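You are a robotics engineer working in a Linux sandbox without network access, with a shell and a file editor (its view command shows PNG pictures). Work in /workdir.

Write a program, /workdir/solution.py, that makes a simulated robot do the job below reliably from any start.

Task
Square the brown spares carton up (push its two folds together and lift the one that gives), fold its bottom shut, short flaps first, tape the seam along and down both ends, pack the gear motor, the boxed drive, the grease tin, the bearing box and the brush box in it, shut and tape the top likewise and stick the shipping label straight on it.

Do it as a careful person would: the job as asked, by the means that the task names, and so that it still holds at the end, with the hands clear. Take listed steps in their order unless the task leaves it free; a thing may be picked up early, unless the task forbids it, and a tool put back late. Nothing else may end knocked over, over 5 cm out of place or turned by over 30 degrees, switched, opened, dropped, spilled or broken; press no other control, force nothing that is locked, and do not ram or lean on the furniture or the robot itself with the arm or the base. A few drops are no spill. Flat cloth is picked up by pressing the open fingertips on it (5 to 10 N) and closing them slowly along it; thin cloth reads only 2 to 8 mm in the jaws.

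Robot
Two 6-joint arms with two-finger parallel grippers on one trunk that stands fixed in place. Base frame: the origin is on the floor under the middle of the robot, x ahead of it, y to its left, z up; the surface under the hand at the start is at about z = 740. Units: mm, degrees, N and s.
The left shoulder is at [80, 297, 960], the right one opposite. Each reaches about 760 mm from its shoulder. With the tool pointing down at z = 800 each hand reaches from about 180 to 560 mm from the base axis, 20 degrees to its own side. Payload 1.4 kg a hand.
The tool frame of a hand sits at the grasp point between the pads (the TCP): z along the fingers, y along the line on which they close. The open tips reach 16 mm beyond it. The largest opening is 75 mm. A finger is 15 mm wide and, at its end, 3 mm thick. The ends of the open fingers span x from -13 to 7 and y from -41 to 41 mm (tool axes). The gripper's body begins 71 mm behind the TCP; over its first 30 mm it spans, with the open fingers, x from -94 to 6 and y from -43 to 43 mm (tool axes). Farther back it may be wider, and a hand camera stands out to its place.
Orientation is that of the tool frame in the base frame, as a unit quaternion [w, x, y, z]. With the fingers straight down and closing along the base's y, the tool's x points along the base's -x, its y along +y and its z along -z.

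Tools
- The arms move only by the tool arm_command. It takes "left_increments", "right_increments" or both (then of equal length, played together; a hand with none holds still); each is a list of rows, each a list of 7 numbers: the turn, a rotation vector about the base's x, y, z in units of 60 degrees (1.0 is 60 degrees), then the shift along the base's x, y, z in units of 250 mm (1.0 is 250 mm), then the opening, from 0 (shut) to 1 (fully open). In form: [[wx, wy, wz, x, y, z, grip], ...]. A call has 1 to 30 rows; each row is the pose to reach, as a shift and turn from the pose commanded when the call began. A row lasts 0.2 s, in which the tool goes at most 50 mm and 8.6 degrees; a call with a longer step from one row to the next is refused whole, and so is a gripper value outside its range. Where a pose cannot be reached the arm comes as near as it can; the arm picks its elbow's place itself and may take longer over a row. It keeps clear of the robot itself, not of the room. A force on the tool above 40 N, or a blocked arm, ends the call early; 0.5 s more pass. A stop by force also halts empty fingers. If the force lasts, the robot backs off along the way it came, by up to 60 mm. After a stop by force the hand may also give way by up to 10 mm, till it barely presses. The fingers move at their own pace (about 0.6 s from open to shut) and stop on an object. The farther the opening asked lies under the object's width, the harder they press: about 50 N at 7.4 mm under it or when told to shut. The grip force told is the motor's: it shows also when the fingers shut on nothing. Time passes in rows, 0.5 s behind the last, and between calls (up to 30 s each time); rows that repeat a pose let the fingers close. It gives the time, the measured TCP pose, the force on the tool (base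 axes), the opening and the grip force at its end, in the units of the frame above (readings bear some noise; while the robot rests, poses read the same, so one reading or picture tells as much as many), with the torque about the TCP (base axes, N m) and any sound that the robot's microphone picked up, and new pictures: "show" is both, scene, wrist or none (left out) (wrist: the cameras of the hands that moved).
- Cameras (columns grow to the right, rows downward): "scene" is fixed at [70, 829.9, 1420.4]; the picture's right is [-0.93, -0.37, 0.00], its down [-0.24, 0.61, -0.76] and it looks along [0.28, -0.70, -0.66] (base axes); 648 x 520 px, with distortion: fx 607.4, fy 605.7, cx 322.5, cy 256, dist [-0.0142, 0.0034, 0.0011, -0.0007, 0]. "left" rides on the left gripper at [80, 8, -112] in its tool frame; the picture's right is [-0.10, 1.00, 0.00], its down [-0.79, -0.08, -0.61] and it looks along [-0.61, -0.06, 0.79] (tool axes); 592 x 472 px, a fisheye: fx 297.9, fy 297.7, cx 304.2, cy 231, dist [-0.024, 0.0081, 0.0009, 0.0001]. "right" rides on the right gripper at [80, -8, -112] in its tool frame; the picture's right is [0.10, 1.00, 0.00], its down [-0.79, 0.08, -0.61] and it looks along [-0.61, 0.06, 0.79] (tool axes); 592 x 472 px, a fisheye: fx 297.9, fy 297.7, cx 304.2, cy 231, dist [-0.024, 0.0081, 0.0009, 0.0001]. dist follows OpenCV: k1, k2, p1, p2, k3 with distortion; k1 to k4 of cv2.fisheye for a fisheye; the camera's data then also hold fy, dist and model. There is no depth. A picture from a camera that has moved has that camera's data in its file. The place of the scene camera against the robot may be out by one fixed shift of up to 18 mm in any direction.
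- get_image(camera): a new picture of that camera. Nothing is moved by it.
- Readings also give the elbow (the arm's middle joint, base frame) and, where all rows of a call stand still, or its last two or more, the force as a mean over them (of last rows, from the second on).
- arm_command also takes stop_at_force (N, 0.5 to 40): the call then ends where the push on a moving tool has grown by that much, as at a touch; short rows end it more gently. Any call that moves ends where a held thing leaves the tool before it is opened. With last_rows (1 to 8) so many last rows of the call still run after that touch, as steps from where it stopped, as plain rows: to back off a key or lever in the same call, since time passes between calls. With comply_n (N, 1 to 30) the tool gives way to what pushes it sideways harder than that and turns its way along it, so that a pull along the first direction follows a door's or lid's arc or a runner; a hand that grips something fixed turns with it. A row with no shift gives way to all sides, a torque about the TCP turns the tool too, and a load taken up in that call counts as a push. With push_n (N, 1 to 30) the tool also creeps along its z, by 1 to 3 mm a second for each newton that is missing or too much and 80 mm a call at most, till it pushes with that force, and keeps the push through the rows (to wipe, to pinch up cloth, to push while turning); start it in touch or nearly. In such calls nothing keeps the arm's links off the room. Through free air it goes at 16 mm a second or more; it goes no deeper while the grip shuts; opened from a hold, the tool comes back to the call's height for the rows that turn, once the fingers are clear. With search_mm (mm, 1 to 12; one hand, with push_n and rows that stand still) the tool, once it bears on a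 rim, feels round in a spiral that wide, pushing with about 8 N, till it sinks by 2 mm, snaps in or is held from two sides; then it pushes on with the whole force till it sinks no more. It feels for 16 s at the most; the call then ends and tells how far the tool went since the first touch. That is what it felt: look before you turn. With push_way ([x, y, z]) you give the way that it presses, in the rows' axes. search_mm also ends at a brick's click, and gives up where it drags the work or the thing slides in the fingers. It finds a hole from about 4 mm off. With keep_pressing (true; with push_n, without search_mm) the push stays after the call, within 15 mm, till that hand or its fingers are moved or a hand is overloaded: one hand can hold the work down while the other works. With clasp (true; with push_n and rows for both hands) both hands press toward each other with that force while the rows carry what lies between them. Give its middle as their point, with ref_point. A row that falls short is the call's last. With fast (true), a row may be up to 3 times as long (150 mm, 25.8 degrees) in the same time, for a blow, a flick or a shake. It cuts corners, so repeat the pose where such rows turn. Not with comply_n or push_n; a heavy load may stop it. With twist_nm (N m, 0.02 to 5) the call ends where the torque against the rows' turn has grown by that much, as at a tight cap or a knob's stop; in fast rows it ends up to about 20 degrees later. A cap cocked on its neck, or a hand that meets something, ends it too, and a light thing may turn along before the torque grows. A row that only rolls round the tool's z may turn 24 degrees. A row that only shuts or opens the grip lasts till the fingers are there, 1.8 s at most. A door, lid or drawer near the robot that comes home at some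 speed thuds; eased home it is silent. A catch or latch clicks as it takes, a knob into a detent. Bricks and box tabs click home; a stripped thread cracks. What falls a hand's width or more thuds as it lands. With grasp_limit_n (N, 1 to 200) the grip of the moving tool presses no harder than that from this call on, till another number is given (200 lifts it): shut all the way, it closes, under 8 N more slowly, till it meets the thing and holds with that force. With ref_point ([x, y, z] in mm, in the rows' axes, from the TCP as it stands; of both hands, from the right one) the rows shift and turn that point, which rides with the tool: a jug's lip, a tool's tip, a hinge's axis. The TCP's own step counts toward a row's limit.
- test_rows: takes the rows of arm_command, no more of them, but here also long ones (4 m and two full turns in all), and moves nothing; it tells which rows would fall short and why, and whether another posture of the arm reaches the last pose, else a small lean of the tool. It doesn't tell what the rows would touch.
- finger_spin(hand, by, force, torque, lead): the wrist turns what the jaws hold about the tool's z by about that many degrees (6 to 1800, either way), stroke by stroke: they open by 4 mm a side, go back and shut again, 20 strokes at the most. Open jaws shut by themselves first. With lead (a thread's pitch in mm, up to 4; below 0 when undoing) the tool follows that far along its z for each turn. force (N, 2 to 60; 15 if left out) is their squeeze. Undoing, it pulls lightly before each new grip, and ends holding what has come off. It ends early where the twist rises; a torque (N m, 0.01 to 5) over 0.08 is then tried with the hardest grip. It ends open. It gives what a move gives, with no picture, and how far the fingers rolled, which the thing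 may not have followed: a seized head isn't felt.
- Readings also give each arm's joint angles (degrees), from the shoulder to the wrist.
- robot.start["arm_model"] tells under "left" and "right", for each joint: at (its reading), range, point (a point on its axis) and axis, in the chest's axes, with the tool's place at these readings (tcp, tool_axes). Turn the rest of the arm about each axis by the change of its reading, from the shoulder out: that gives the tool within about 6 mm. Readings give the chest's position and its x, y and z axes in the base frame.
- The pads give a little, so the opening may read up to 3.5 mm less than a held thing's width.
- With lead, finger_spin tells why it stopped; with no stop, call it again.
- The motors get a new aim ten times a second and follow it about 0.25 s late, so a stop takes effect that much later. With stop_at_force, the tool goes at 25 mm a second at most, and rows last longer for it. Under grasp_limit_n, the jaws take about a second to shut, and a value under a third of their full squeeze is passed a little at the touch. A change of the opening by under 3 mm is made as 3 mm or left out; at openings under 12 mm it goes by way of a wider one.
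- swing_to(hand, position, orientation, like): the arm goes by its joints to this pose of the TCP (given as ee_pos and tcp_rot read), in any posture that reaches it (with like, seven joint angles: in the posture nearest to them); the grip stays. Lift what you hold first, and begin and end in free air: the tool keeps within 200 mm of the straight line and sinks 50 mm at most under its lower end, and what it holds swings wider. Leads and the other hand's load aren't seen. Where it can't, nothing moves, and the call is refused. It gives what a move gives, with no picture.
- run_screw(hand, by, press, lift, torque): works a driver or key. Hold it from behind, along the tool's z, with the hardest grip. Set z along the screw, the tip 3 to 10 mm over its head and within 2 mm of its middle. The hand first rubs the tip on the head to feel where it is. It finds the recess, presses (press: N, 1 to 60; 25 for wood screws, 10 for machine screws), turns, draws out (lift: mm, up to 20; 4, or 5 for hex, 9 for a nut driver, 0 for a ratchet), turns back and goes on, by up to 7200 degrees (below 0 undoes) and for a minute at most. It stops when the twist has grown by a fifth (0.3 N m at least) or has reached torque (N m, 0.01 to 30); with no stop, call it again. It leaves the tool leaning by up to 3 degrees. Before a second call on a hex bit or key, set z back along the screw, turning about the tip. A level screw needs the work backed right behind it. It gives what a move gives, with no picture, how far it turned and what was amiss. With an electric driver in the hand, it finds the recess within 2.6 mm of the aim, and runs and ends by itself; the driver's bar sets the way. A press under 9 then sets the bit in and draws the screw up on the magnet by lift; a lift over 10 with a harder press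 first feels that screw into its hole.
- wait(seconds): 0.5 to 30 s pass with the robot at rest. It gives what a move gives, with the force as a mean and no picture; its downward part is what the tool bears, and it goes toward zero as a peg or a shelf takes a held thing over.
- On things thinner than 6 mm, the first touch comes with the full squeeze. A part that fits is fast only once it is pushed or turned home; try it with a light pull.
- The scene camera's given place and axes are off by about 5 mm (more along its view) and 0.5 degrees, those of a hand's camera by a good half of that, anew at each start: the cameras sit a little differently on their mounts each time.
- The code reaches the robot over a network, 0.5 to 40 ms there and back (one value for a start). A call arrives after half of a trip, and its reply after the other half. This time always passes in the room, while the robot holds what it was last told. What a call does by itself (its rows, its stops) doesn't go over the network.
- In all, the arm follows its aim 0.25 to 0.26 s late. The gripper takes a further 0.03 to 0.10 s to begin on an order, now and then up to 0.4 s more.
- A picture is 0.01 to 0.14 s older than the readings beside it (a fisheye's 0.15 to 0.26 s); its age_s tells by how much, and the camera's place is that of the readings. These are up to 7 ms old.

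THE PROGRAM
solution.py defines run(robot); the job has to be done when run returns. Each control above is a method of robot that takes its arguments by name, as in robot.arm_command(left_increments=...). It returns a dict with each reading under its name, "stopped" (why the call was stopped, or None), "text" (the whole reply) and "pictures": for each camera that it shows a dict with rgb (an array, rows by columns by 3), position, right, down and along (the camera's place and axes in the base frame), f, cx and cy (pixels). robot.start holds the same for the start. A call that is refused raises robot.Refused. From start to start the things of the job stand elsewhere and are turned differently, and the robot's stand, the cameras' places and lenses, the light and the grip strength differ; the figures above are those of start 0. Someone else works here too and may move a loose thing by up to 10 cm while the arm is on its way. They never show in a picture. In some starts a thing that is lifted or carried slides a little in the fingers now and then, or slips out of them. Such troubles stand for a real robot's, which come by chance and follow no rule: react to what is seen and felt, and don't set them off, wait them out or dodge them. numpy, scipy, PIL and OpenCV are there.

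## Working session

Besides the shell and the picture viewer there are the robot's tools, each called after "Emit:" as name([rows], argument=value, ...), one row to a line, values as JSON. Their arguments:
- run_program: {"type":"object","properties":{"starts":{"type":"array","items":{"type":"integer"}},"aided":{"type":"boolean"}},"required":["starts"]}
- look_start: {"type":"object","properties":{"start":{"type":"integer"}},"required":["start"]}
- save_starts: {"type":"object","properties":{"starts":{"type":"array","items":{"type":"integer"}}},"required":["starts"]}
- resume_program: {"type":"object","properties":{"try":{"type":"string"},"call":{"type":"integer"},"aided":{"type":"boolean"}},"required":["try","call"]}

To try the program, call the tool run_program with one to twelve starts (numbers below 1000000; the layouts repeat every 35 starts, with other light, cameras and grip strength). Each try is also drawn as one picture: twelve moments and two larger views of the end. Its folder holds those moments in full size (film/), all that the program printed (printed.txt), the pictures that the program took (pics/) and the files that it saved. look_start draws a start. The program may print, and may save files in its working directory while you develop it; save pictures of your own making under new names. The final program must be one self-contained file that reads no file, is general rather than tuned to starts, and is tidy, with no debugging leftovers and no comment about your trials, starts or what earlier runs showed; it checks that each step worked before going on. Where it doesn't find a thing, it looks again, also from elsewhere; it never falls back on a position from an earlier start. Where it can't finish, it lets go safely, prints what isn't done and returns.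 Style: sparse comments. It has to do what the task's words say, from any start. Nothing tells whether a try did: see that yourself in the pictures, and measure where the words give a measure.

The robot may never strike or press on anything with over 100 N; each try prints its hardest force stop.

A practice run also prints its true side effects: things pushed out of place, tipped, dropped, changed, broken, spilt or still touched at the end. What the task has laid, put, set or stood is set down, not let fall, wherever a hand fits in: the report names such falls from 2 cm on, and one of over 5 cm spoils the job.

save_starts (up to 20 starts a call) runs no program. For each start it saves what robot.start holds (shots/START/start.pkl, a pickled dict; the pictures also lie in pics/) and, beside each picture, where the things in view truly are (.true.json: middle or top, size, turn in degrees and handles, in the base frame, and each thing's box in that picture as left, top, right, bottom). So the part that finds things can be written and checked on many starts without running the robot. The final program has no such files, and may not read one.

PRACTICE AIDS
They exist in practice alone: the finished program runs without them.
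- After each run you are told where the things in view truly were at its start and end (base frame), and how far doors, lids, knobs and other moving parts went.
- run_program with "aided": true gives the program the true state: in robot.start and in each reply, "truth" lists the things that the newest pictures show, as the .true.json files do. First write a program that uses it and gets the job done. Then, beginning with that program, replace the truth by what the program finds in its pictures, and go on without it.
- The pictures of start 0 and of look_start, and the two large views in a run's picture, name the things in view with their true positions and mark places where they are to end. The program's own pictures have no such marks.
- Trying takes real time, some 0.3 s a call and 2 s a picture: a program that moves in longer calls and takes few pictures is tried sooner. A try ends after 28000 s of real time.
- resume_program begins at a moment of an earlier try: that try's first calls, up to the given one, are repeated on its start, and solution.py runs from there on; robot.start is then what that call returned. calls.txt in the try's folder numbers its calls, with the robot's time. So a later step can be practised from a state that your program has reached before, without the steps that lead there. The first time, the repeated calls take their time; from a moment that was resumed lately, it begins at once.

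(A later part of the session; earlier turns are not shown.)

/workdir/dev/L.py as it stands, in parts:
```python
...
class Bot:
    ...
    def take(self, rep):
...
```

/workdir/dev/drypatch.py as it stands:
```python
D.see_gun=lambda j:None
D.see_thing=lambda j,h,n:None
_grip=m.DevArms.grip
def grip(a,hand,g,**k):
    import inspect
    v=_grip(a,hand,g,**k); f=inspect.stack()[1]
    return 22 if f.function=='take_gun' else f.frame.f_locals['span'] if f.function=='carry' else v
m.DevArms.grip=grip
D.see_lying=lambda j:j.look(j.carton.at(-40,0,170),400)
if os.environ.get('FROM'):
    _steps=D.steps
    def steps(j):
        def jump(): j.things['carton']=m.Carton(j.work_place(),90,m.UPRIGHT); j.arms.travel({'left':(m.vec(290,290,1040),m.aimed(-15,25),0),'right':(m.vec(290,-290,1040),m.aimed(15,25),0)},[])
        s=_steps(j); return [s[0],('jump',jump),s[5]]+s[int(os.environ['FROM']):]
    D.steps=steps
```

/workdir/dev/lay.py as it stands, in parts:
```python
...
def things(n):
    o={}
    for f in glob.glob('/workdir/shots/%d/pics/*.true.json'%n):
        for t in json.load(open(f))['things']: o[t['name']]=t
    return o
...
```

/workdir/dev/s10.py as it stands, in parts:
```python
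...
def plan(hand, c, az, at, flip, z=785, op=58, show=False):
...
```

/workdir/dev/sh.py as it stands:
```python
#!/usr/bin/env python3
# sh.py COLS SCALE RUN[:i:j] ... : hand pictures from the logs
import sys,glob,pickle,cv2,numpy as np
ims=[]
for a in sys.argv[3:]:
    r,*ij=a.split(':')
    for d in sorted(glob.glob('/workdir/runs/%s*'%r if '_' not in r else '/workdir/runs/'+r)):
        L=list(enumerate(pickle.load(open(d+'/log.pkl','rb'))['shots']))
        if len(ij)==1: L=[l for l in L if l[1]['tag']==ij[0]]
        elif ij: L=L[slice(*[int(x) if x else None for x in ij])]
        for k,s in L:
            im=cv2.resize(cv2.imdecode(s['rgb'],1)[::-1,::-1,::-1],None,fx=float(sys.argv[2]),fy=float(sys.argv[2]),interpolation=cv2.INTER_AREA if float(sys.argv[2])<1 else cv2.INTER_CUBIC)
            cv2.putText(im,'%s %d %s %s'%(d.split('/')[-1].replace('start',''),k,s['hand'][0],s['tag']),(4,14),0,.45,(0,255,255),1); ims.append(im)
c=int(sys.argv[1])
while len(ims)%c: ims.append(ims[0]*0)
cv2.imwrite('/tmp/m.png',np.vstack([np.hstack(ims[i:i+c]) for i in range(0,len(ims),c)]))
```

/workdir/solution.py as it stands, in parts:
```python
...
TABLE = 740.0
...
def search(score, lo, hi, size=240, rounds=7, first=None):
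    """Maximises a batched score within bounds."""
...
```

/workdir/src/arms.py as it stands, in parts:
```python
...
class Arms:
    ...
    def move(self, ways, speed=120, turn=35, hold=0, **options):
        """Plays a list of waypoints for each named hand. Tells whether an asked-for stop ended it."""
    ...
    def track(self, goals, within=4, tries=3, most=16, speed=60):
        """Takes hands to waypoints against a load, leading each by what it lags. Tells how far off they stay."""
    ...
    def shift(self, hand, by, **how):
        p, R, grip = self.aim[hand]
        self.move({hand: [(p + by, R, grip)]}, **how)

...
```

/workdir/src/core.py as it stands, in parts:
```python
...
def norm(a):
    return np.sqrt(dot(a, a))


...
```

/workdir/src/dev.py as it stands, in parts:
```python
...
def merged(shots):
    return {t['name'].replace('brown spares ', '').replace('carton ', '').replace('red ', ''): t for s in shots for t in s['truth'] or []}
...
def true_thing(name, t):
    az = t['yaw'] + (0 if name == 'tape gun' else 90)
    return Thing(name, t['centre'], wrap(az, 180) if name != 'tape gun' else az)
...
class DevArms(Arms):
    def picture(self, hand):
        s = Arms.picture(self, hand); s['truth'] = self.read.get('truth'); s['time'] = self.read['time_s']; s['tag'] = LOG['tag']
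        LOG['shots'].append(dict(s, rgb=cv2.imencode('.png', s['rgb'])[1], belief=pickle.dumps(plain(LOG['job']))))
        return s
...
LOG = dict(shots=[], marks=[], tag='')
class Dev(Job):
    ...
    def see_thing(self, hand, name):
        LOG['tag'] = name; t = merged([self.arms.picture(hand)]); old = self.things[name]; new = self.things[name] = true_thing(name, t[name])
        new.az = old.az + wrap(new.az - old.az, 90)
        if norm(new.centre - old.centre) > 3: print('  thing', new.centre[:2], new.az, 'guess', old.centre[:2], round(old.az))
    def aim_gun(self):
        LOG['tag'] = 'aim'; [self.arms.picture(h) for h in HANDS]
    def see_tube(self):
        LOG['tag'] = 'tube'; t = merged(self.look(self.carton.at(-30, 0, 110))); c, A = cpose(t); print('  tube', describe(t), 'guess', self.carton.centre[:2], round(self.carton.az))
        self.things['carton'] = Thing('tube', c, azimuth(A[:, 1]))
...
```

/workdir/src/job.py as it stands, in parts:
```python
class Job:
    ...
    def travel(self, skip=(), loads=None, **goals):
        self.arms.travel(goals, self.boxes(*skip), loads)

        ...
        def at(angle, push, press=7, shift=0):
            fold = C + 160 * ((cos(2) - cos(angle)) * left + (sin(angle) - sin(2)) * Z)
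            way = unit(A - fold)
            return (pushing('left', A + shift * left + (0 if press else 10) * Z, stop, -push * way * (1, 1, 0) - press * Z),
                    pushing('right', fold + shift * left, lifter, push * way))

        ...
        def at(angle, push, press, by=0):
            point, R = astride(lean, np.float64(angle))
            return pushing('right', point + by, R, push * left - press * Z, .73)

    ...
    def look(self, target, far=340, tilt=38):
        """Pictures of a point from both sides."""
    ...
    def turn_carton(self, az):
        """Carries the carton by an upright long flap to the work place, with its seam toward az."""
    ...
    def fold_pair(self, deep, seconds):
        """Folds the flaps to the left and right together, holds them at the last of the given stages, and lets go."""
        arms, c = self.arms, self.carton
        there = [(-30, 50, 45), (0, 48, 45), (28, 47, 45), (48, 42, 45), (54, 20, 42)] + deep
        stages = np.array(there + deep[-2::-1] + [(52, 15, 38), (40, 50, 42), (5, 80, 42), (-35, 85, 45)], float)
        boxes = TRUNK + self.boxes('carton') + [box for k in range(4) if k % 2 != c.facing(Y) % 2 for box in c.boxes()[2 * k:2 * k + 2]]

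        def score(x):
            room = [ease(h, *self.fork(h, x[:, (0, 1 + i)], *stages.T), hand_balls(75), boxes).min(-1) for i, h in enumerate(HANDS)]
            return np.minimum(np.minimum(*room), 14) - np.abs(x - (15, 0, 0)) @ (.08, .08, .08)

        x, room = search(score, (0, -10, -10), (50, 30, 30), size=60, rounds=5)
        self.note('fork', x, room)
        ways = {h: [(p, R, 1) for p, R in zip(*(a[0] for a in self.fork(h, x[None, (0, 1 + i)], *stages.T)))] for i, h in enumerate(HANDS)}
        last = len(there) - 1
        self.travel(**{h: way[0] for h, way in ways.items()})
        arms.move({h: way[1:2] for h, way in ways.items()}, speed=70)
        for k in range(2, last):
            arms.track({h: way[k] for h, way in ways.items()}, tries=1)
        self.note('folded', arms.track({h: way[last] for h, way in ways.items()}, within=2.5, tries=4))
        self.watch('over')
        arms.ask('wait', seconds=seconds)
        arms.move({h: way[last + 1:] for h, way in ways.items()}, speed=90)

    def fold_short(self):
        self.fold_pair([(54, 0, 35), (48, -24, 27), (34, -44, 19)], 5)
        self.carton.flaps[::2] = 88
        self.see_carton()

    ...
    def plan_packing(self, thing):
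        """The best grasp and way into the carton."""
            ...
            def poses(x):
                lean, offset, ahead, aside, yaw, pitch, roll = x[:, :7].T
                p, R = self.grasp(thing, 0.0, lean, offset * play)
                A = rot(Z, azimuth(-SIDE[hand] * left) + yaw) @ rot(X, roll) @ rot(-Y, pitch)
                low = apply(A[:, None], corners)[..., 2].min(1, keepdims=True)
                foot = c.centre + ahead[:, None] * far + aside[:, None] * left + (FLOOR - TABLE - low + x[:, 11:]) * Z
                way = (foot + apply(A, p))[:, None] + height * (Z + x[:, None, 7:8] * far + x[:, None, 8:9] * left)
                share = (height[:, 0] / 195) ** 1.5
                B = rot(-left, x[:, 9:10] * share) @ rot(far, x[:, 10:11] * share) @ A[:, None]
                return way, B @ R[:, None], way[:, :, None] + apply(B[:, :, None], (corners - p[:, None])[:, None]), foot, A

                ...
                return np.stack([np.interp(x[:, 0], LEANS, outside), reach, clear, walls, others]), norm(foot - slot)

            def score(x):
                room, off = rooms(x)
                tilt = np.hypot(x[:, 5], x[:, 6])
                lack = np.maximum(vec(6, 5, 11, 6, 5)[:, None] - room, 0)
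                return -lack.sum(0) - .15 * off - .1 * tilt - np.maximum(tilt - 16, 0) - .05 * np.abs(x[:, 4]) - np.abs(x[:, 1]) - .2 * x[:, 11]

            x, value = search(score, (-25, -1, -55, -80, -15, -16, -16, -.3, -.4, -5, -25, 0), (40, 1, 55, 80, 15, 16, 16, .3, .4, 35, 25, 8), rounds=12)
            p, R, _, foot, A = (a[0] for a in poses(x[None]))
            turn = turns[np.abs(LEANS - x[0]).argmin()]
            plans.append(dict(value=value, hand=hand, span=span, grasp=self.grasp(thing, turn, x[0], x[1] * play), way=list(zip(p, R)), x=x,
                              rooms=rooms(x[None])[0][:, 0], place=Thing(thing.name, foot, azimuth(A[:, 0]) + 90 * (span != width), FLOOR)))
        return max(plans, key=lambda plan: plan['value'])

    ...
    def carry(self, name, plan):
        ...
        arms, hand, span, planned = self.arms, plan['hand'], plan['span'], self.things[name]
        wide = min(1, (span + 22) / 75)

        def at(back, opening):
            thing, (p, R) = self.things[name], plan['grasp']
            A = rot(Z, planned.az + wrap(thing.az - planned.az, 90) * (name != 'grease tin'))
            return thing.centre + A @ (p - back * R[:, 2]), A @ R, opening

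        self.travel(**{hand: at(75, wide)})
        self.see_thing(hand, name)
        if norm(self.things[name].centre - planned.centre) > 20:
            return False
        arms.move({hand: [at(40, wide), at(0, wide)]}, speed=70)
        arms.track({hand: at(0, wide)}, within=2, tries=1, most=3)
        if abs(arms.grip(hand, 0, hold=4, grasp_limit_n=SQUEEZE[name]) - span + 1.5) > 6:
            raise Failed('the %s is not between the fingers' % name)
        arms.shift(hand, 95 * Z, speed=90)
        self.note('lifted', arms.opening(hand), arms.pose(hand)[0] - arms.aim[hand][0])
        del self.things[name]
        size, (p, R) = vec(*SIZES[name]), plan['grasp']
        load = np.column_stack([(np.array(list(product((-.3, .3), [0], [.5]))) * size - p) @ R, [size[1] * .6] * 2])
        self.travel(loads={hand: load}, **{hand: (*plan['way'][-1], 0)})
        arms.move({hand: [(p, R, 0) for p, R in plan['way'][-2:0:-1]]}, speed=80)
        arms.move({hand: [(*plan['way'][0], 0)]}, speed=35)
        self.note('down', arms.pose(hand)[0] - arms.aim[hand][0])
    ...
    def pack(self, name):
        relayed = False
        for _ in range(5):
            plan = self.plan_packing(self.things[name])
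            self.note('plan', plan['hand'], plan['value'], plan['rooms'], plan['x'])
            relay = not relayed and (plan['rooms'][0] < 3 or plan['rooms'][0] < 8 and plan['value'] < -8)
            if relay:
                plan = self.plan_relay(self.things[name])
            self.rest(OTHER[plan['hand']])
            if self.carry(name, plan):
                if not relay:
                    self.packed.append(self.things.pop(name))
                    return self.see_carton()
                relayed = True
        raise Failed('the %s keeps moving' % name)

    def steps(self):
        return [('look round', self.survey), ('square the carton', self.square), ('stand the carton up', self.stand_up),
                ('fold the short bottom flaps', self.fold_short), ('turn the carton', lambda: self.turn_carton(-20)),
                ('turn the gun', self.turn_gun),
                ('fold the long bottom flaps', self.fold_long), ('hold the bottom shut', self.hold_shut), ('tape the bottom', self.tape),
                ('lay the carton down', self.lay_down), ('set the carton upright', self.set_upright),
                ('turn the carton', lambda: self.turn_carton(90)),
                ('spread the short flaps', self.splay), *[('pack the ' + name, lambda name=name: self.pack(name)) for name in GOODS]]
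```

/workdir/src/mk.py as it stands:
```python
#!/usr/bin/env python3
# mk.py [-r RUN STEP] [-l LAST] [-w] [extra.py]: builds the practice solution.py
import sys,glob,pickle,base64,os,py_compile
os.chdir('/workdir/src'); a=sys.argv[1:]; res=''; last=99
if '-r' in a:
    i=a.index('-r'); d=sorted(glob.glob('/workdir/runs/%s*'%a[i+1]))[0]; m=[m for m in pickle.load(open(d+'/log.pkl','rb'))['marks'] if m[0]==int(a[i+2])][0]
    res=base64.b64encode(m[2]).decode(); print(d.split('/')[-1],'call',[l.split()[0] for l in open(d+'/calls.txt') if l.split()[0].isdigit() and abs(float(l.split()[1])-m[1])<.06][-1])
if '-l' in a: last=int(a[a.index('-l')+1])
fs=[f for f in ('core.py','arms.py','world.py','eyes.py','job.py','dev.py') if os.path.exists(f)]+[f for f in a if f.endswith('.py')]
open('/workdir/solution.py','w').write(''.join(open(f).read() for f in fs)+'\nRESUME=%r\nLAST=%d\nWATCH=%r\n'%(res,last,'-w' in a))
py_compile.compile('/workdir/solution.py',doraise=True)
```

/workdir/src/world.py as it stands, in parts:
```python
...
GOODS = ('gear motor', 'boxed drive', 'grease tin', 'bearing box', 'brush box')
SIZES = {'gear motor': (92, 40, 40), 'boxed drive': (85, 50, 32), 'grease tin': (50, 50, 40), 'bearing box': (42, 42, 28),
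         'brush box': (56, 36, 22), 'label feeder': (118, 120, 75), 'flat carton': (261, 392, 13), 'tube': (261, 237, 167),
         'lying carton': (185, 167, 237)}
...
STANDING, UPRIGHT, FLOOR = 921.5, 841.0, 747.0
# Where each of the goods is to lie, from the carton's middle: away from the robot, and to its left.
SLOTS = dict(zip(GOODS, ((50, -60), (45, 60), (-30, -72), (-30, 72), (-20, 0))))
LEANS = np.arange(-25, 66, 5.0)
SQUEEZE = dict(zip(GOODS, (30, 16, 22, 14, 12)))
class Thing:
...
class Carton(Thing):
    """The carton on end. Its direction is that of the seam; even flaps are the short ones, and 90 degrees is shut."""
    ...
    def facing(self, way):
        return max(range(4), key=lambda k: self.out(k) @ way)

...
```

View /workdir/runs/072_start5/film.png

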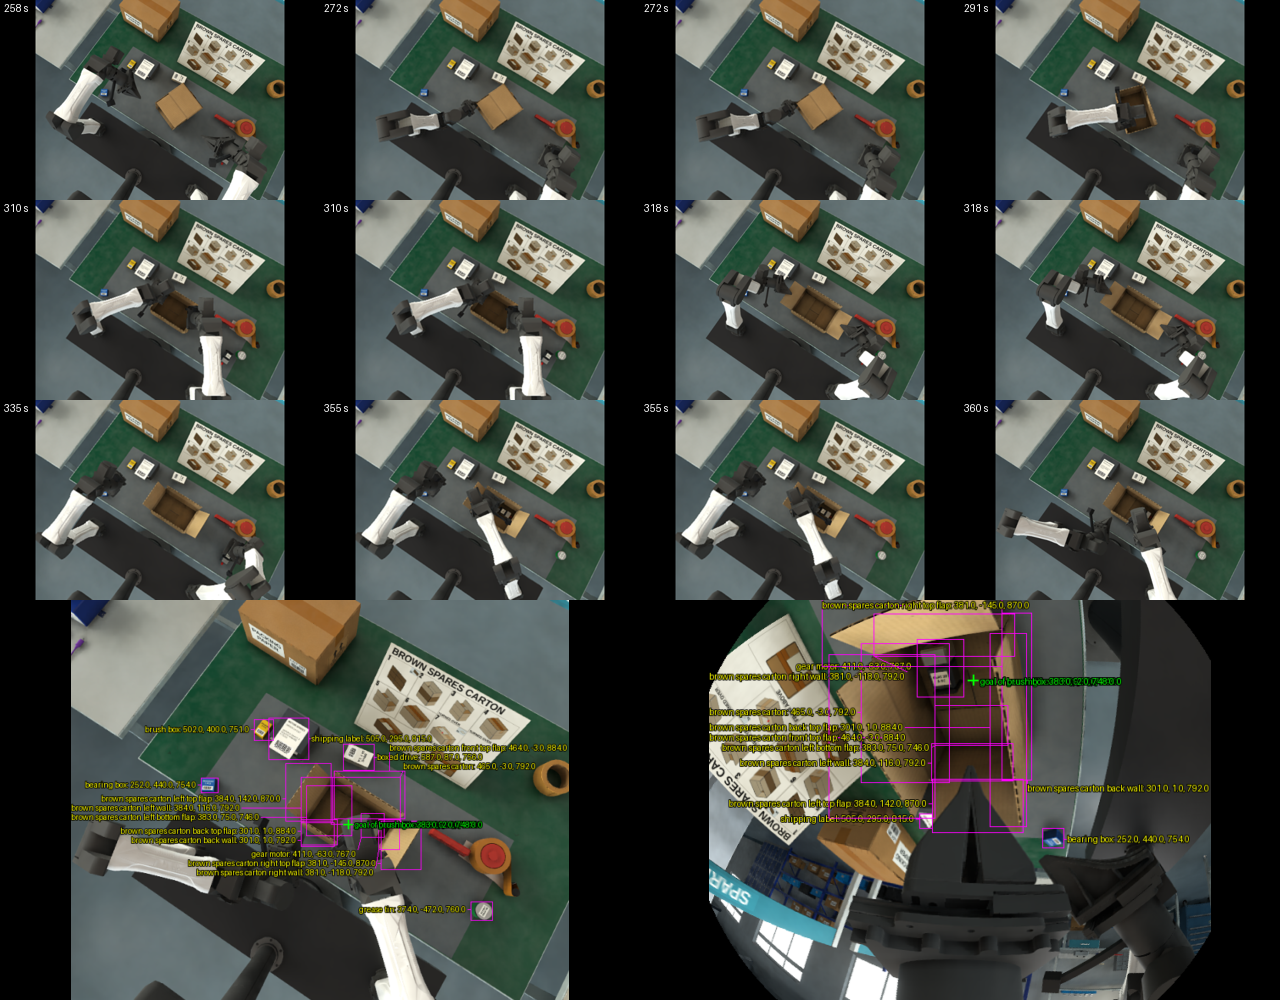

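```bash
cd /workdir/src; python - <<'E'
s=open('job.py').read()
s=s.replace("""                foot = c.centre + ahead[:, None] * far + aside[:, None] * left + (FLOOR - TABLE - low + x[:, 11:]) * Z""",
"""                foot = slot + ahead[:, None] * far + aside[:, None] * left + (FLOOR - TABLE - low + x[:, 11:]) * Z""")
s=s.replace("""search(score, (-25, -1, -55, -80, -15, -16, -16, -.3, -.4, -5, -25, 0), (40, 1, 55, 80, 15, 16, 16, .3, .4, 35, 25, 8), rounds=12)""",
"""search(score, (-25, -1, -8, -8, -10, -16, -16, -.3, -.4, -5, -25, 0), (20, 1, 8, 8, 10, 16, 16, .3, .4, 35, 25, 8), rounds=12)""")
open('job.py','w').write(s)
s=open('world.py').read()
s=s.replace("((50, -60), (45, 60), (-30, -72), (-30, 72), (-20, 0))","((42, -58), (38, 58), (-36, -74), (-36, 72), (-34, 0))")
open('world.py','w').write(s)
E
./mk.py; cd ../dev; cat > s13.py <<'E'
import sys,importlib.util,numpy as np,time
sp=importlib.util.spec_from_file_location('sol','/workdir/solution.py'); m=importlib.util.module_from_spec(sp); sp.loader.exec_module(m)
for cx,cy in ((382,0),(470,60),(470,-40)):
    j=object.__new__(m.Job); j.packed=[]; j.things={'carton':m.Carton((cx,cy),90,m.UPRIGHT,(-40,0,-40,0))}
    for name in m.GOODS:
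        L,W,_=m.SIZES[name]; hand='right' if name in('gear motor','grease tin') else 'left'
        for lo in (10,0,-25):
            j.grasp_options=lambda t:[(hand,s,0*m.LEANS,np.where(m.LEANS>=lo,30,-5*(lo-m.LEANS))) for s in {L,W} if s<60]
            t=time.time(); p=j.plan_packing(m.Thing(name,(400,300),0))
            print(cx,cy,name[:8],lo,p['span'],round(p['value'],1),p['rooms'][1:].clip(None,99),p['x'])
        j.packed.append(p['place'])
E
python s13.py
```

```text
382 0 gear mot 10 40 -4.7 [27.7 11.1 11.9 99. ] [ 7.9  0.9 -8.   2.9  6.8 -6.3 -7.1 -0.   0.  11.7  7.7  0.1]
382 0 gear mot 0 40 -3.2 [29.7 11.1 15.  99. ] [-2.1 -0.1 -7.1  4.2  0.4 -1.6 -9.4  0.   0.1 18.3 14.2  0.1]
382 0 gear mot -25 40 -2.9 [27.5 11.2 13.3 99. ] [ -5.   -0.   -6.3   2.6   0.4  -0.  -10.1  -0.2   0.2  14.3   9.6   0. ]
382 0 boxed dr 10 50 -7.0 [24.8 11.2 11.5 17.1] [  8.2   0.1  -8.   -2.1  -4.2 -10.8   9.5   0.   -0.2  24.8   3.4   6.3]
382 0 boxed dr 0 50 -4.0 [29.4 11.1 10.7 19. ] [-1.7  0.  -7.   2.5 -3.4 -5.7 10.2 -0.2 -0.2 22.3 -5.7  0. ]
382 0 boxed dr -25 50 -3.3 [12.2 11.1 10.7 15.7] [-9.7  0.  -5.4  1.9 -3.6 -0.1 11.3 -0.1 -0.3 24.1  7.2  0. ]
382 0 grease t 10 50 -7.5 [ 8.8  8.4 18.1  5.4] [  9.5  -0.6   6.7   2.3  -2.1 -14.3   6.8   0.3   0.3   7.4  24.8   0. ]
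382 0 grease t 0 50 -7.0 [ 9.3  9.  12.9  5.1] [ 1.3 -0.6  7.6  2.3 -0.6 -6.6  6.8  0.  -0.1  7.5 12.5  3.7]
382 0 grease t -25 50 -7.1 [15.5  8.2  9.8  5.2] [-12.3   0.2   8.   -2.8  -1.    4.2   6.    0.3   0.3  22.1  12.4   3.7]
382 0 bearing  10 42 -9.5 [10.6  7.2 22.1  4.8] [  7.9   0.4   5.    0.3   0.7 -15.3  -5.5   0.1  -0.3   6.4 -18.5   2.4]
382 0 bearing  0 42 -7.9 [ 8.   8.3 22.4  4.8] [  2.   -0.3   4.6  -0.7   1.3  -9.9  -6.5   0.1  -0.1   6.8 -13.9   4.2]
382 0 bearing  -25 42 -7.6 [ 5.8  8.4 24.1  4.7] [-1.1 -0.   4.5 -2.4  0.9 -6.6 -6.7  0.1 -0.  26.4  9.4  4.9]
382 0 brush bo 10 36 -2.1 [22.7 11.4 35.1  6. ] [  8.5  -0.    8.   -0.9   1.6  -0.7  -2.8   0.1  -0.2   6.3 -18.7   0. ]
382 0 brush bo 0 36 -2.1 [13.9 11.  33.4  5.9] [  2.4   0.1   7.1   0.6   3.5   0.   -3.1   0.2  -0.3   0.7 -22.8   0. ]
382 0 brush bo -25 36 -2.3 [26.6 11.1 24.8  6.6] [  3.5  -0.    7.8   1.4   0.9   0.1  -2.7   0.1  -0.4  28.8 -22.8   0.9]
470 60 gear mot 10 40 -5.3 [ 5.9 11.1  9.6 99. ] [  7.9   0.9  -3.2   0.3   6.1  -7.6 -13.   -0.1   0.1  17.    9.3   0. ]
470 60 gear mot 0 40 -4.2 [ 5.2 11.3 13.9 99. ] [ -1.6   0.   -7.    4.1   3.5  -2.3 -13.6  -0.1   0.1  14.9  18.6   1. ]
470 60 gear mot -25 40 -3.7 [ 5.1 11.3  9.3 99. ] [ -5.1  -0.1  -2.9   1.6   9.6  -1.3 -12.7  -0.1   0.3  32.9  21.1   0. ]
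470 60 boxed dr 10 50 -5.3 [24.2 11.1 10.2 17.1] [  8.    0.3  -7.6   3.9  -2.8 -12.   10.1  -0.   -0.3  14.3 -23.8   0. ]
470 60 boxed dr 0 50 -4.0 [26.5 11.1 10.4 20.1] [-2.1 -0.  -3.9  0.4 -4.7 -4.4 12.2 -0.1  0.  32.   1.1  0. ]
470 60 boxed dr -25 50 -3.7 [25.9 11.1 17.4 17.7] [-6.4 -0.  -6.8 -4.5 -2.8  0.  12.  -0.  -0.  18.6 -0.8  0.3]
470 60 grease t 10 50 -14.0 [ 4.9  2.5  9.5 11.8] [  8.1   0.2   7.   -6.8  -0.2 -11.1   3.1   0.1   0.   33.6   2.3   4.7]
470 60 grease t 0 50 -13.4 [ 5.2  2.  12.8  9.5] [ 6.5  0.   8.   0.1 -3.3 -9.2  1.6  0.1 -0.1 19.4 12.9  3.4]
470 60 grease t -25 50 -13.1 [ 5.1  1.9  9.9 11.5] [-0.7 -0.1  7.3 -5.9 -0.4 -3.7  2.4  0.1  0.  32.1  4.9  4.4]
470 60 bearing  10 42 -11.1 [20.8  6.4 27.8  3.7] [  8.8   0.1   5.1  -5.9   0.5 -14.2  -4.9   0.1  -0.   25.1  -0.    3.6]
470 60 bearing  0 42 -10.4 [14.3  5.5 26.3  5. ] [  9.    0.5   3.5  -7.5   0.7 -14.3  -5.3   0.3  -0.1  34.2  10.8   1. ]
470 60 bearing  -25 42 -9.8 [22.3  5.6 26.6  4.8] [-10.7  -0.1   3.9  -7.    0.6   4.4  -5.1   0.1  -0.3  24.5 -23.5   4.6]
470 60 brush bo 10 36 -3.8 [20.7 11.1 32.3  5.2] [ 13.8   0.5   4.6  -2.   -0.   -6.2  -5.2   0.1  -0.3  33.3 -15.3   1.9]
470 60 brush bo 0 36 -3.0 [ 5.7 11.1 33.4  5.3] [10.1  0.4  5.7  3.4 -0.3 -3.6 -4.3  0.1 -0.4 32.  10.4  0.6]
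470 60 brush bo -25 36 -3.2 [14.5 10.2 33.4  5.1] [-7.6  0.   5.8  3.5  0.5  2.3 -3.5  0.1 -0.1 28.7  3.8  0.5]
470 -40 gear mot 10 40 -4.6 [12.8 11.  11.3 99. ] [ 7.9  0.6 -7.9  2.1  6.7 -7.7 -7.3 -0.1  0.1  8.1  3.5  0. ]
470 -40 gear mot 0 40 -3.1 [21.1 11.  12.4 99. ] [-1.4  0.  -6.2  2.   1.6 -2.3 -9.5 -0.1  0.3 31.5  2.   0. ]
470 -40 gear mot -25 40 -3.0 [20.8 11.2 14.2 99. ] [ -4.6  -0.   -4.7   3.4   0.1   0.2 -11.4  -0.2   0.4   8.4  22.2   0. ]
470 -40 boxed dr 10 50 -5.3 [ 6.6 11.3 14.8 12.6] [  7.9  -0.3  -7.8  -5.1  -2.1 -11.9  10.1  -0.1   0.   28.1   2.8   0. ]
470 -40 boxed dr 0 50 -4.4 [ 7.2 11.1  9.7 22.9] [-0.8 -0.  -5.   1.8 -0.9 -5.6 12.4  0.   0.  34.7 -7.   1.2]
470 -40 boxed dr -25 50 -3.8 [ 5.4 11.6 11.8 14.7] [-6.8  0.1 -6.2  2.1 -1.2 -0.2 11.8 -0.2 -0.4 33.3 -6.1  1.3]
470 -40 grease t 10 50 -9.4 [7.  7.9 7.9 7.3] [  9.7   0.2   8.   -7.8  -2.3 -14.6   5.6   0.1   0.1  31.4 -15.5   4.8]
470 -40 grease t 0 50 -8.3 [18.5  8.7  7.9  7.8] [  9.2   0.    8.   -0.1  -0.5 -13.    6.4   0.3  -0.1  35.   17.2   5.7]
470 -40 grease t -25 50 -8.6 [20.8  6.  13.4  5.5] [-10.9  -0.9   8.    0.6  -0.6   4.    4.6   0.1   0.   34.5  17.1   0.3]
470 -40 bearing  10 42 -10.7 [ 5.1  5.3 10.3  4.8] [  9.9  -0.    5.1  -7.1   0.3 -14.7  -4.    0.1   0.1  26.1  -0.1   2.5]
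470 -40 bearing  0 42 -11.8 [ 5.2  4.  24.   5.2] [  1.6   0.5   4.2  -3.1   3.2  -7.6  -3.2   0.1  -0.2  35.  -18.2   4.3]
470 -40 bearing  -25 42 -11.1 [ 4.9  5.7 14.7  3.3] [-11.3  -0.1   7.3   6.1   0.8   1.7  -2.6   0.1  -0.1  29.6 -15.7   5.4]
470 -40 brush bo 10 36 -4.4 [ 5.4 11.  33.9  8.6] [ 16.8   0.1   8.    1.2   4.7  -7.7  -2.7   0.1   0.4   9.2 -17.8   3.5]
470 -40 brush bo 0 36 -4.0 [ 5.1 10.5 32.1  5.5] [ 8.3  0.9  8.  -4.2  8.1  1.3 -2.3  0.1  0.  31.8 -9.4  0.3]
470 -40 brush bo -25 36 -3.7 [ 5.  10.7 35.7  8.8] [  3.6  -0.7   8.   -3.4   0.2   4.9  -2.3   0.1   0.1   9.5 -24.4   0.3]
```

```bash
cd /workdir/src; python - <<'E'
s=open('job.py').read()
s=s.replace("""relay = not relayed and (plan['rooms'][0] < 3 or plan['rooms'][0] < 8 and plan['value'] < -8)""","""relay = not relayed and plan['rooms'][0] < 8 and plan['rooms'].min() < 3""")
open('job.py','w').write(s)
E
./mk.py -w -r 072 14
```

```text
072_start5 call 189
```

Emit:
resume_program(try="072_start5", call=189, aided=true)

```text
start 5: the program ran to its end; ended at 475 s after 52 calls; force stops 0; side effects: none; picture: runs/073_start5/film.png
truly, at the start (base frame, mm): brown spares carton middle [385.0, 80.0, 742.0], turned -90.0 degrees; gear motor middle [311.0, -405.0, 760.0], turned -94.0 degrees; brown spares carton inside top [340.0, 80.0, 823.0], turned -90.0 degrees; boxed drive middle [587.0, 87.0, 756.0], turned -173.0 degrees; grease tin middle [374.0, -472.0, 760.0], turned 178.0 degrees; bearing box middle [252.0, 440.0, 754.0], turned -60.0 degrees; brush box middle [502.0, 400.0, 751.0], turned -91.0 degrees; shipping label middle [505.0, 295.0, 815.0], turned -90.0 degrees; label feeder middle [531.0, 295.0, 777.0], turned -90.0 degrees;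 brown spares carton left wall middle [385.0, 115.0, 748.0], turned to 2.0 degrees (shut 90.0, open 0.0); red tape gun middle [409.0, -296.0, 769.0], turned 10.0 degrees; brown spares carton left bottom flap middle [298.0, 115.0, 748.0], turned to 0.0 degrees (shut 90.0, open 0.0); brown spares carton left top flap middle [472.0, 115.0, 748.0], turned to 0.0 degrees (shut 90.0, open 0.0); brown spares carton front bottom flap middle [294.0, 80.0, 742.0], turned to 0.0 degrees (shut 90.0, open 0.0); brown spares carton front top flap middle [476.0, 80.0, 742.0], turned to 0.0 degrees (shut 90.0, open 0.0); brown spares carton right bottom flap middle [298.0, -115.0, 745.0], turned to -0.0 degrees (shut 90.0, open 0.0)
truly, at the end (base frame, mm): brown spares carton middle [465.0, -3.0, 792.0], turned -91.0 degrees; gear motor middle [414.0, -64.0, 767.0], turned 1.0 degrees; brown spares carton inside top [383.0, -2.0, 748.0], turned -91.0 degrees; boxed drive middle [418.0, 56.0, 763.0], turned -5.0 degrees; grease tin middle [353.0, -73.0, 767.0], turned 24.0 degrees; bearing box middle [356.0, 70.0, 761.0], turned 179.0 degrees; brush box middle [564.0, 428.0, 751.0], turned -91.0 degrees; shipping label middle [505.0, 295.0, 815.0], turned -90.0 degrees; label feeder middle [531.0, 295.0, 777.0], turned -90.0 degrees; brown spares carton right top flap middle [381.0, -144.0, 870.0], turned to -40.6 degrees (shut 90.0, open 0.0); brown spares carton left top flap middle [385.0, 142.0, 870.0], turned to -40.0 degrees (shut 90.0, open 0.0); brown spares carton left wall middle [384.0, 116.0, 792.0], turned to 90.6 degrees (shut 90.0, open 0.0); brown spares carton right wall middle [382.0, -118.0, 792.0], turned to 90.6 degrees (shut 90.0, open 0.0); brown spares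 carton back top flap middle [302.0, 1.0, 884.0], turned to 0.5 degrees (shut 90.0, open 0.0); brown spares carton left bottom flap middle [383.0, 75.0, 746.0], turned to 89.8 degrees (shut 90.0, open 0.0); brown spares carton front top flap middle [465.0, -3.0, 884.0], turned to -0.3 degrees (shut 90.0, open 0.0)
truly, parts that move: brown spares carton left wall turns from 90 (shut) to 0 (open) degrees: 2 at the start, 2 to 90.6 on the way, 90.6 at the end; brown spares carton left bottom flap turns from 90 (shut) to 0 (open) degrees: 0 at the start, 0 to 89.9 on the way, 89.8 at the end; brown spares carton left top flap turns from 90 (shut) to 0 (open) degrees: 0 at the start, -73.1 to 0 on the way, -40 at the end; brown spares carton front bottom flap turns from 90 (shut) to 0 (open) degrees: 0 at the start, 0 to 90.2 on the way, 90.1 at the end; brown spares carton front top flap turns from 90 (shut) to 0 (open) degrees: 0 at the start, -0.3 to 0.9 on the way, -0.3 at the end; brown spares carton right bottom flap turns from 90 (shut) to 0 (open) degrees: -0 at the start, -0 to 89.9 on the way, 89.8 at the end; brown spares carton right top flap turns from 90 (shut) to 0 (open) degrees: 1.2 at the start, -74.1 to 1.2 on the way, -40.6 at the end; brown spares carton back top flap turns from 90 (shut) to 0 (open) degrees: 0.5 at the start, 0.5 to 0.5 on the way, 0.5 at the end
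[14] pack the boxed drive t=360
  plan left -3.7 [ 8.3 20.5 11.3 12.1  6.9] [-22.9   0.4  -3.7  -0.5  -5.1   0.4  11.8  -0.1  -0.3  13.6 -24.4   0. ]
  lifted 49.4 [ -4.8   1.6 -11.8]
  down [-3.8 -4.   3. ]
  carton c[383.  -1. 792.] az89 tip180 lean-0 w[90.6] lt=-40 rb=89 rt=-40 guess [382.8  -0.9] 89
     boxed drive [29. 56. 23.] -6.0 plan [34. 57.] {'tilt': 0}
[15] pack the grease tin t=397
  plan right -6.6 [36.8 20.7  7.8 10.   6.4] [-13.2   0.1   8.   -1.6  -1.    5.6   5.8   0.3   0.3  24.4  17.3   1. ]
  lifted 49.0 [-1.8  1.5 -5.3]
  down [1.2 3.3 1.8]
  carton c[383.  -1. 792.] az89 tip180 lean-0 w[90.6] lt=-40 rb=89 rt=-40 guess [383.   -1.1] 89
     grease tin [-29. -72.  27.] 24.0 plan [-28. -76.] {'tilt': 0}
[16] pack the bearing box t=429
  plan left -7.7 [34.8 20.8  9.6 21.3  3.8] [-11.7   0.6   7.5  -1.    0.9   2.5  -5.4   0.1  -0.1  20.9 -10.5   6.1]
  lifted 42.0 [-1.3 -1.6 -2.9]
  down [-1.4 -0.4 -1.5]
  carton c[383.  -1. 792.] az89 tip180 lean-0 w[90.6] lt=-40 rb=89 rt=-40 guess [383.1  -1.1] 89
     bearing box [-28.  71.  21.] 179.0 plan [-28.  71.] {'tilt': 0}
[17] pack the brush box t=458
  plan left -9.3 [10.4 26.  10.  25.3  3.5] [ 20.   -0.2   7.6  -2.1  -0.1 -10.2  -9.5   0.1   0.3  12.2 -21.9   8. ]
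FAILED the brush box is not between the fingers ['<lambda>:1087', 'pack:1073', 'carry:1048']
```

View /workdir/runs/073_start5/film.png

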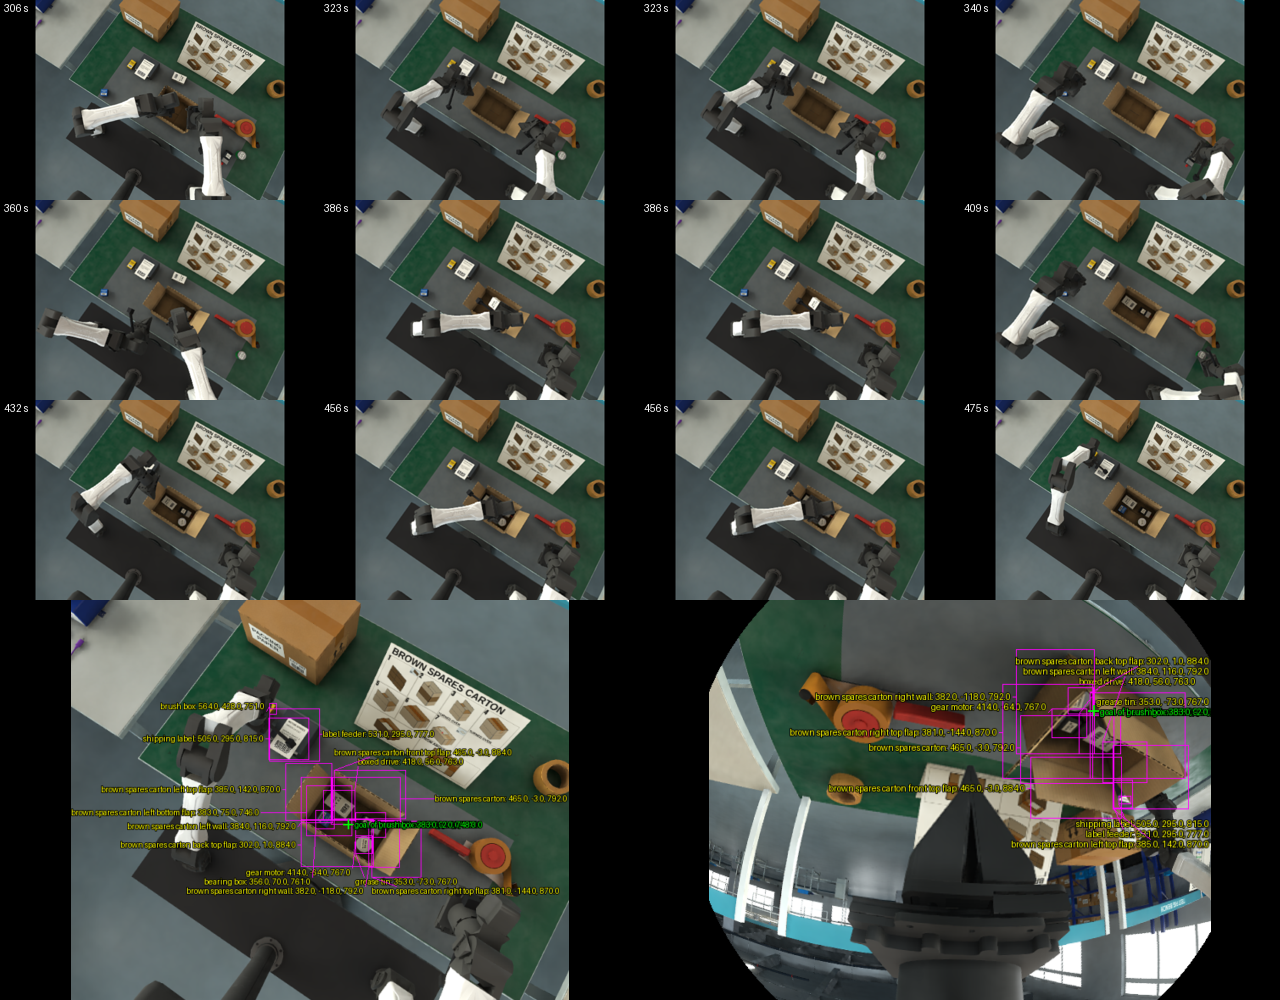

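```bash
cd /workdir; tail -12 runs/073_start5/calls.txt | cut -c1-200; python dev/sh.py 3 .8 073:-3:
```

```text
230 451.3 s arm_command
231 452.6 s arm_command
232 455.9 s arm_command
233 458.3 s arm_command
234 458.3 s get_image
235 458.4 s get_image
236 460.5 s arm_command
237 466.4 s arm_command
238 466.4 s get_image
239 468.2 s arm_command
240 468.9 s arm_command
241 474.8 s arm_command
```

View /tmp/m.png

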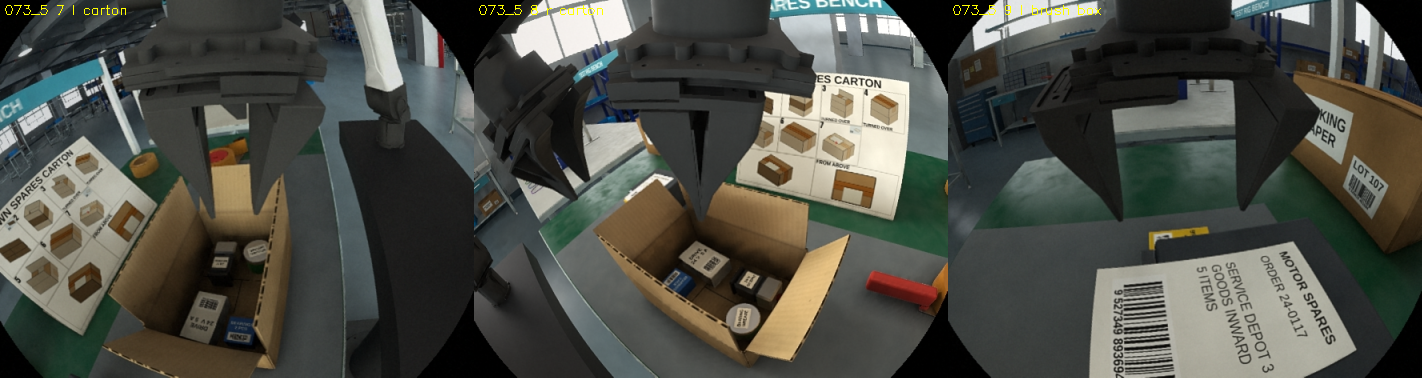

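```bash
cd /workdir/src; python - <<'E'
s=open('job.py').read()
a=s.index("        self.travel(**{hand: at(75, wide)})"); b=s.index("        arms.shift(hand, 95 * Z, speed=90)")
s=s[:a]+'''        def take():
            for back in (32, 0):
                if not self.see_thing(hand, name) or norm(self.things[name].centre - planned.centre) > 20:
                    return False
                arms.move({hand: [at(back, wide)]}, speed=70)
            arms.track({hand: at(0, wide)}, within=2, tries=1, most=3)
            return abs(arms.grip(hand, 0, hold=2, grasp_limit_n=SQUEEZE[name]) - span + 1.5) < 6

        above = at(75, wide)
        self.travel(**{hand: above})
        if not take():
            arms.grip(hand, wide)
            arms.move({hand: [above]})
            self.find_thing(name)
            return False
'''+s[b:]
s=s.replace("""        there = [(-30, 50, 45), (0, 48, 45), (28, 47, 45), (48, 42, 45), (54, 20, 42)] + deep
""","""        splayed = c.flaps[[c.facing(Y), c.facing(-Y)]].min() < -12
        there = [(-72, 50, 45)] * splayed + [(-30, 50, 45), (0, 48, 45), (28, 47, 45), (48, 42, 45), (54, 20, 42)] + deep
""".replace("splayed = c.flaps[[c.facing(Y), c.facing(-Y)]].min() < -12","splayed = bool(c.flaps[[c.facing(Y), c.facing(-Y)]].min() < -12)"))
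s=s.replace("""        self.fold_pair([(54, 0, 35), (48, -24, 27), (34, -44, 19)], 5)
""","""        deepest, seconds = ((44, -33, 23), 30) if self.packed else ((34, -44, 19), 5)
        self.fold_pair([(54, 0, 35), (48, -24, 27), deepest], seconds)
""")
s=s.replace("""for name in GOODS]]""","""for name in GOODS],
                ('fold the short top flaps', self.fold_short), ('turn the carton', lambda: self.turn_carton(-25)),
                ('fold the long top flaps', self.fold_long), ('hold the top shut', self.hold_shut), ('tape the top', self.tape)]""")
open('job.py','w').write(s)
s=open('dev.py').read()
s=s.replace("""print('  thing', new.centre[:2], new.az, 'guess', old.centre[:2], round(old.az))
""","""print('  thing', new.centre[:2], new.az, 'guess', old.centre[:2], round(old.az))
        return True
    def find_thing(self, name):
        LOG['tag'] = 'find'; t = merged(self.look(self.things[name].centre)); self.things[name] = true_thing(name, t[name])
""")
s=s.replace("""t = merged([self.arms.picture(hand)]); old = self.things[name]; new""","""t = merged([self.arms.picture(hand)]); old = self.things[name]
        if name not in t: return False
        new""")
open('dev.py','w').write(s)
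s=open('../dev/drypatch.py').read()
s=s.replace("D.see_thing=lambda j,h,n:None","D.see_thing=lambda j,h,n:True").replace("f.function=='carry'","f.function=='take'")
open('../dev/drypatch.py','w').write(s)
E
./mk.py; FROM=17 python ../dev/dry.py 5;  ./mk.py -w -r 073 17 -l 20
```

```text
== start 5
[0] look round t=0
[1] jump t=2
[2] turn the gun t=4
  park [ 519.9 -364.3  -84.9] 64.6
[3] pack the brush box t=19
  plan left -14.1 [ 21.9  22.5   0.3  23.7 960. ] [ -0.3   0.1   5.8   0.1  -0.3   0.9  -4.    0.2  -0.4  28.7 -21.9   3.5]
  lifted 2.7 [0. 0. 0.]
  down [0. 0. 0.]
[4] fold the short top flaps t=48
  fork [29.1  0.8  0.6] 12.8
  folded 0.0
[5] turn the carton t=96
  turn 13.2 left 155.0
[6] fold the long top flaps t=113
  fork [14.7  8.1  0. ] 13.3
  folded 0.0
[7] hold the top shut t=136
  held 0.0 [0.0, 0.2, -0.5]
[8] tape the top t=144
  sim 214 s, cpu 7 s
073_start5 call 234
```

Emit:
resume_program(try="073_start5", call=235, aided=true)

```text
start 5: the program ran to its end; ended at 469 s after 6 calls; force stops 1, the hardest at 258 N; side effects: so brushes is still touched; picture: runs/074_start5/film.png
truly, at the start (base frame, mm): brown spares carton middle [385.0, 80.0, 742.0], turned -90.0 degrees; gear motor middle [311.0, -405.0, 760.0], turned -94.0 degrees; brown spares carton inside top [340.0, 80.0, 823.0], turned -90.0 degrees; boxed drive middle [587.0, 87.0, 756.0], turned -173.0 degrees; grease tin middle [374.0, -472.0, 760.0], turned 178.0 degrees; bearing box middle [252.0, 440.0, 754.0], turned -60.0 degrees; brush box middle [502.0, 400.0, 751.0], turned -91.0 degrees; shipping label middle [505.0, 295.0, 815.0], turned -90.0 degrees; label feeder middle [531.0, 295.0, 777.0], turned -90.0 degrees; brown spares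 carton left wall middle [385.0, 115.0, 748.0], turned to 2.0 degrees (shut 90.0, open 0.0); red tape gun middle [409.0, -296.0, 769.0], turned 10.0 degrees; brown spares carton left bottom flap middle [298.0, 115.0, 748.0], turned to 0.0 degrees (shut 90.0, open 0.0); brown spares carton left top flap middle [472.0, 115.0, 748.0], turned to 0.0 degrees (shut 90.0, open 0.0); brown spares carton front bottom flap middle [294.0, 80.0, 742.0], turned to 0.0 degrees (shut 90.0, open 0.0); brown spares carton front top flap middle [476.0, 80.0, 742.0], turned to 0.0 degrees (shut 90.0, open 0.0); brown spares carton right bottom flap middle [298.0, -115.0, 745.0], turned to -0.0 degrees (shut 90.0, open 0.0)
truly, at the end (base frame, mm): brown spares carton middle [468.0, -2.0, 792.0], turned -92.0 degrees; gear motor middle [418.0, -61.0, 767.0], turned -1.0 degrees; brown spares carton inside top [387.0, 1.0, 748.0], turned -92.0 degrees; boxed drive middle [424.0, 58.0, 763.0], turned -4.0 degrees; grease tin middle [355.0, -70.0, 767.0], turned 25.0 degrees; bearing box middle [251.0, 438.0, 754.0], turned -61.0 degrees; brush box middle [503.0, 402.0, 751.0], turned -92.0 degrees; shipping label middle [505.0, 295.0, 815.0], turned -90.0 degrees; label feeder middle [531.0, 295.0, 777.0], turned -90.0 degrees; brown spares carton right top flap middle [381.0, -141.0, 870.0], turned to -40.6 degrees (shut 90.0, open 0.0); brown spares carton left top flap middle [392.0, 145.0, 870.0], turned to -40.0 degrees (shut 90.0, open 0.0); brown spares carton left wall middle [391.0, 119.0, 792.0], turned to 90.6 degrees (shut 90.0, open 0.0); brown spares carton right wall middle [382.0, -115.0, 792.0], turned to 90.6 degrees (shut 90.0, open 0.0); brown spares carton left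 bottom flap middle [389.0, 78.0, 745.0], turned to 89.7 degrees (shut 90.0, open 0.0); brown spares carton back top flap middle [305.0, 6.0, 884.0], turned to 0.5 degrees (shut 90.0, open 0.0); carton middle [860.0, 480.0, 820.0], turned -93.0 degrees
truly, parts that move: brown spares carton left wall turns from 90 (shut) to 0 (open) degrees: 2 at the start, 2 to 90.6 on the way, 90.6 at the end; brown spares carton left bottom flap turns from 90 (shut) to 0 (open) degrees: 0 at the start, 0 to 89.9 on the way, 89.7 at the end; brown spares carton left top flap turns from 90 (shut) to 0 (open) degrees: 0 at the start, -40 to 0 on the way, -40 at the end; brown spares carton front bottom flap turns from 90 (shut) to 0 (open) degrees: 0 at the start, 0 to 90.2 on the way, 90 at the end; brown spares carton front top flap turns from 90 (shut) to 0 (open) degrees: 0 at the start, 0 to 0.9 on the way, 0.2 at the end; brown spares carton right bottom flap turns from 90 (shut) to 0 (open) degrees: -0 at the start, -0 to 89.9 on the way, 89.7 at the end; brown spares carton back top flap turns from 90 (shut) to 0 (open) degrees: 0.5 at the start, 0.5 to 0.5 on the way, 0.5 at the end; brown spares carton right top flap turns from 90 (shut) to 0 (open) degrees: -40.7 at the start, -40.7 to -40.6 on the way, -40.6 at the end
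[17] pack the brush box t=459
  plan left -9.3 [10.4 26.  10.  25.3  3.5] [ 20.   -0.2   7.6  -2.1  -0.1 -10.2  -9.5   0.1   0.3  12.2 -21.9   8. ]
   >> 469 stopped in row 3 (left hand): the force on the tool passed i s are from after the stop); the commanded pose is now the measured one
FAILED stopped in row 3 (left hand): the force on the tool passed its limit at 258 N (the readings are from after the stop); the commanded pose is now the measured one ['<lambda>:1096', 'pack:1082', 'carry:1053']
```

```bash
cd /workdir; sed -n 1053p solution.py; tail -8 runs/074_start5/calls.txt | cut -c1-200; ls runs/074_start5 runs/074_start5/film; python dev/sh.py 2 1 074; sed -n 185,236p runs/074_start5/calls.txt | awk '{printf "%s:%s ",$1,$2}'; echo; sed -n 185,236p runs/073_start5/calls.txt | awk '{printf "%s:%s ",$1,$2}'
```

```text
        if not take():
234 458.7 s get_image
235 458.7 s get_image
236 460.8 s arm_command
237 466.6 s arm_command
238 466.6 s get_image
239 467.9 s arm_command
240 467.9 s get_image
241 469.3 s arm_command
runs/074_start5:
calls.txt
film
film.png
log.pkl
pics
printed.txt
solution.py

runs/074_start5/film:
00_360s.png
01_360s.png
02_386s.png
03_386s.png
04_406s.png
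05_406s.png
06_429s.png
07_429s.png
08_452s.png
09_452s.png
10_469s.png
11_469s.png
185:349.4 186:351.6 187:354.9 188:360.2 189:360.2 190:362.7 191:369.7 192:371.9 193:371.9 194:373.6 195:374.4 196:377.5 197:379.2 198:385.8 199:388.8 200:390.3 201:392.0 202:395.3 203:397.4 204:397.4 205:397.5 206:399.7 207:403.8 208:403.8 209:405.6 210:406.3 211:409.0 212:410.7 213:417.7 214:420.8 215:422.4 216:423.7 217:427.0 218:429.0 219:429.0 220:429.0 221:431.3 222:433.8 223:433.8 224:435.5 225:436.2 226:439.2 227:441.8 228:447.3 229:450.2 230:451.7 231:453.6 232:457.0 233:458.7 234:458.7 235:458.7 236:460.8 
185:349.4 186:351.6 187:354.9 188:360.2 189:360.2 190:362.7 191:369.7 192:371.9 193:371.9 194:373.6 195:374.4 196:377.5 197:379.2 198:385.8 199:388.8 200:390.3 201:391.6 202:394.9 203:397.0 204:397.0 205:397.1 206:399.5 207:403.6 208:403.6 209:405.3 210:406.1 211:408.8 212:410.5 213:417.5 214:420.6 215:422.1 216:423.4 217:426.8 218:429.4 219:429.4 220:429.4 221:431.6 222:434.3 223:434.3 224:436.0 225:436.7 226:439.9 227:441.6 228:446.8 229:449.8 230:451.3 231:452.6 232:455.9 233:458.3 234:458.3 235:458.4 236:460.5 
```

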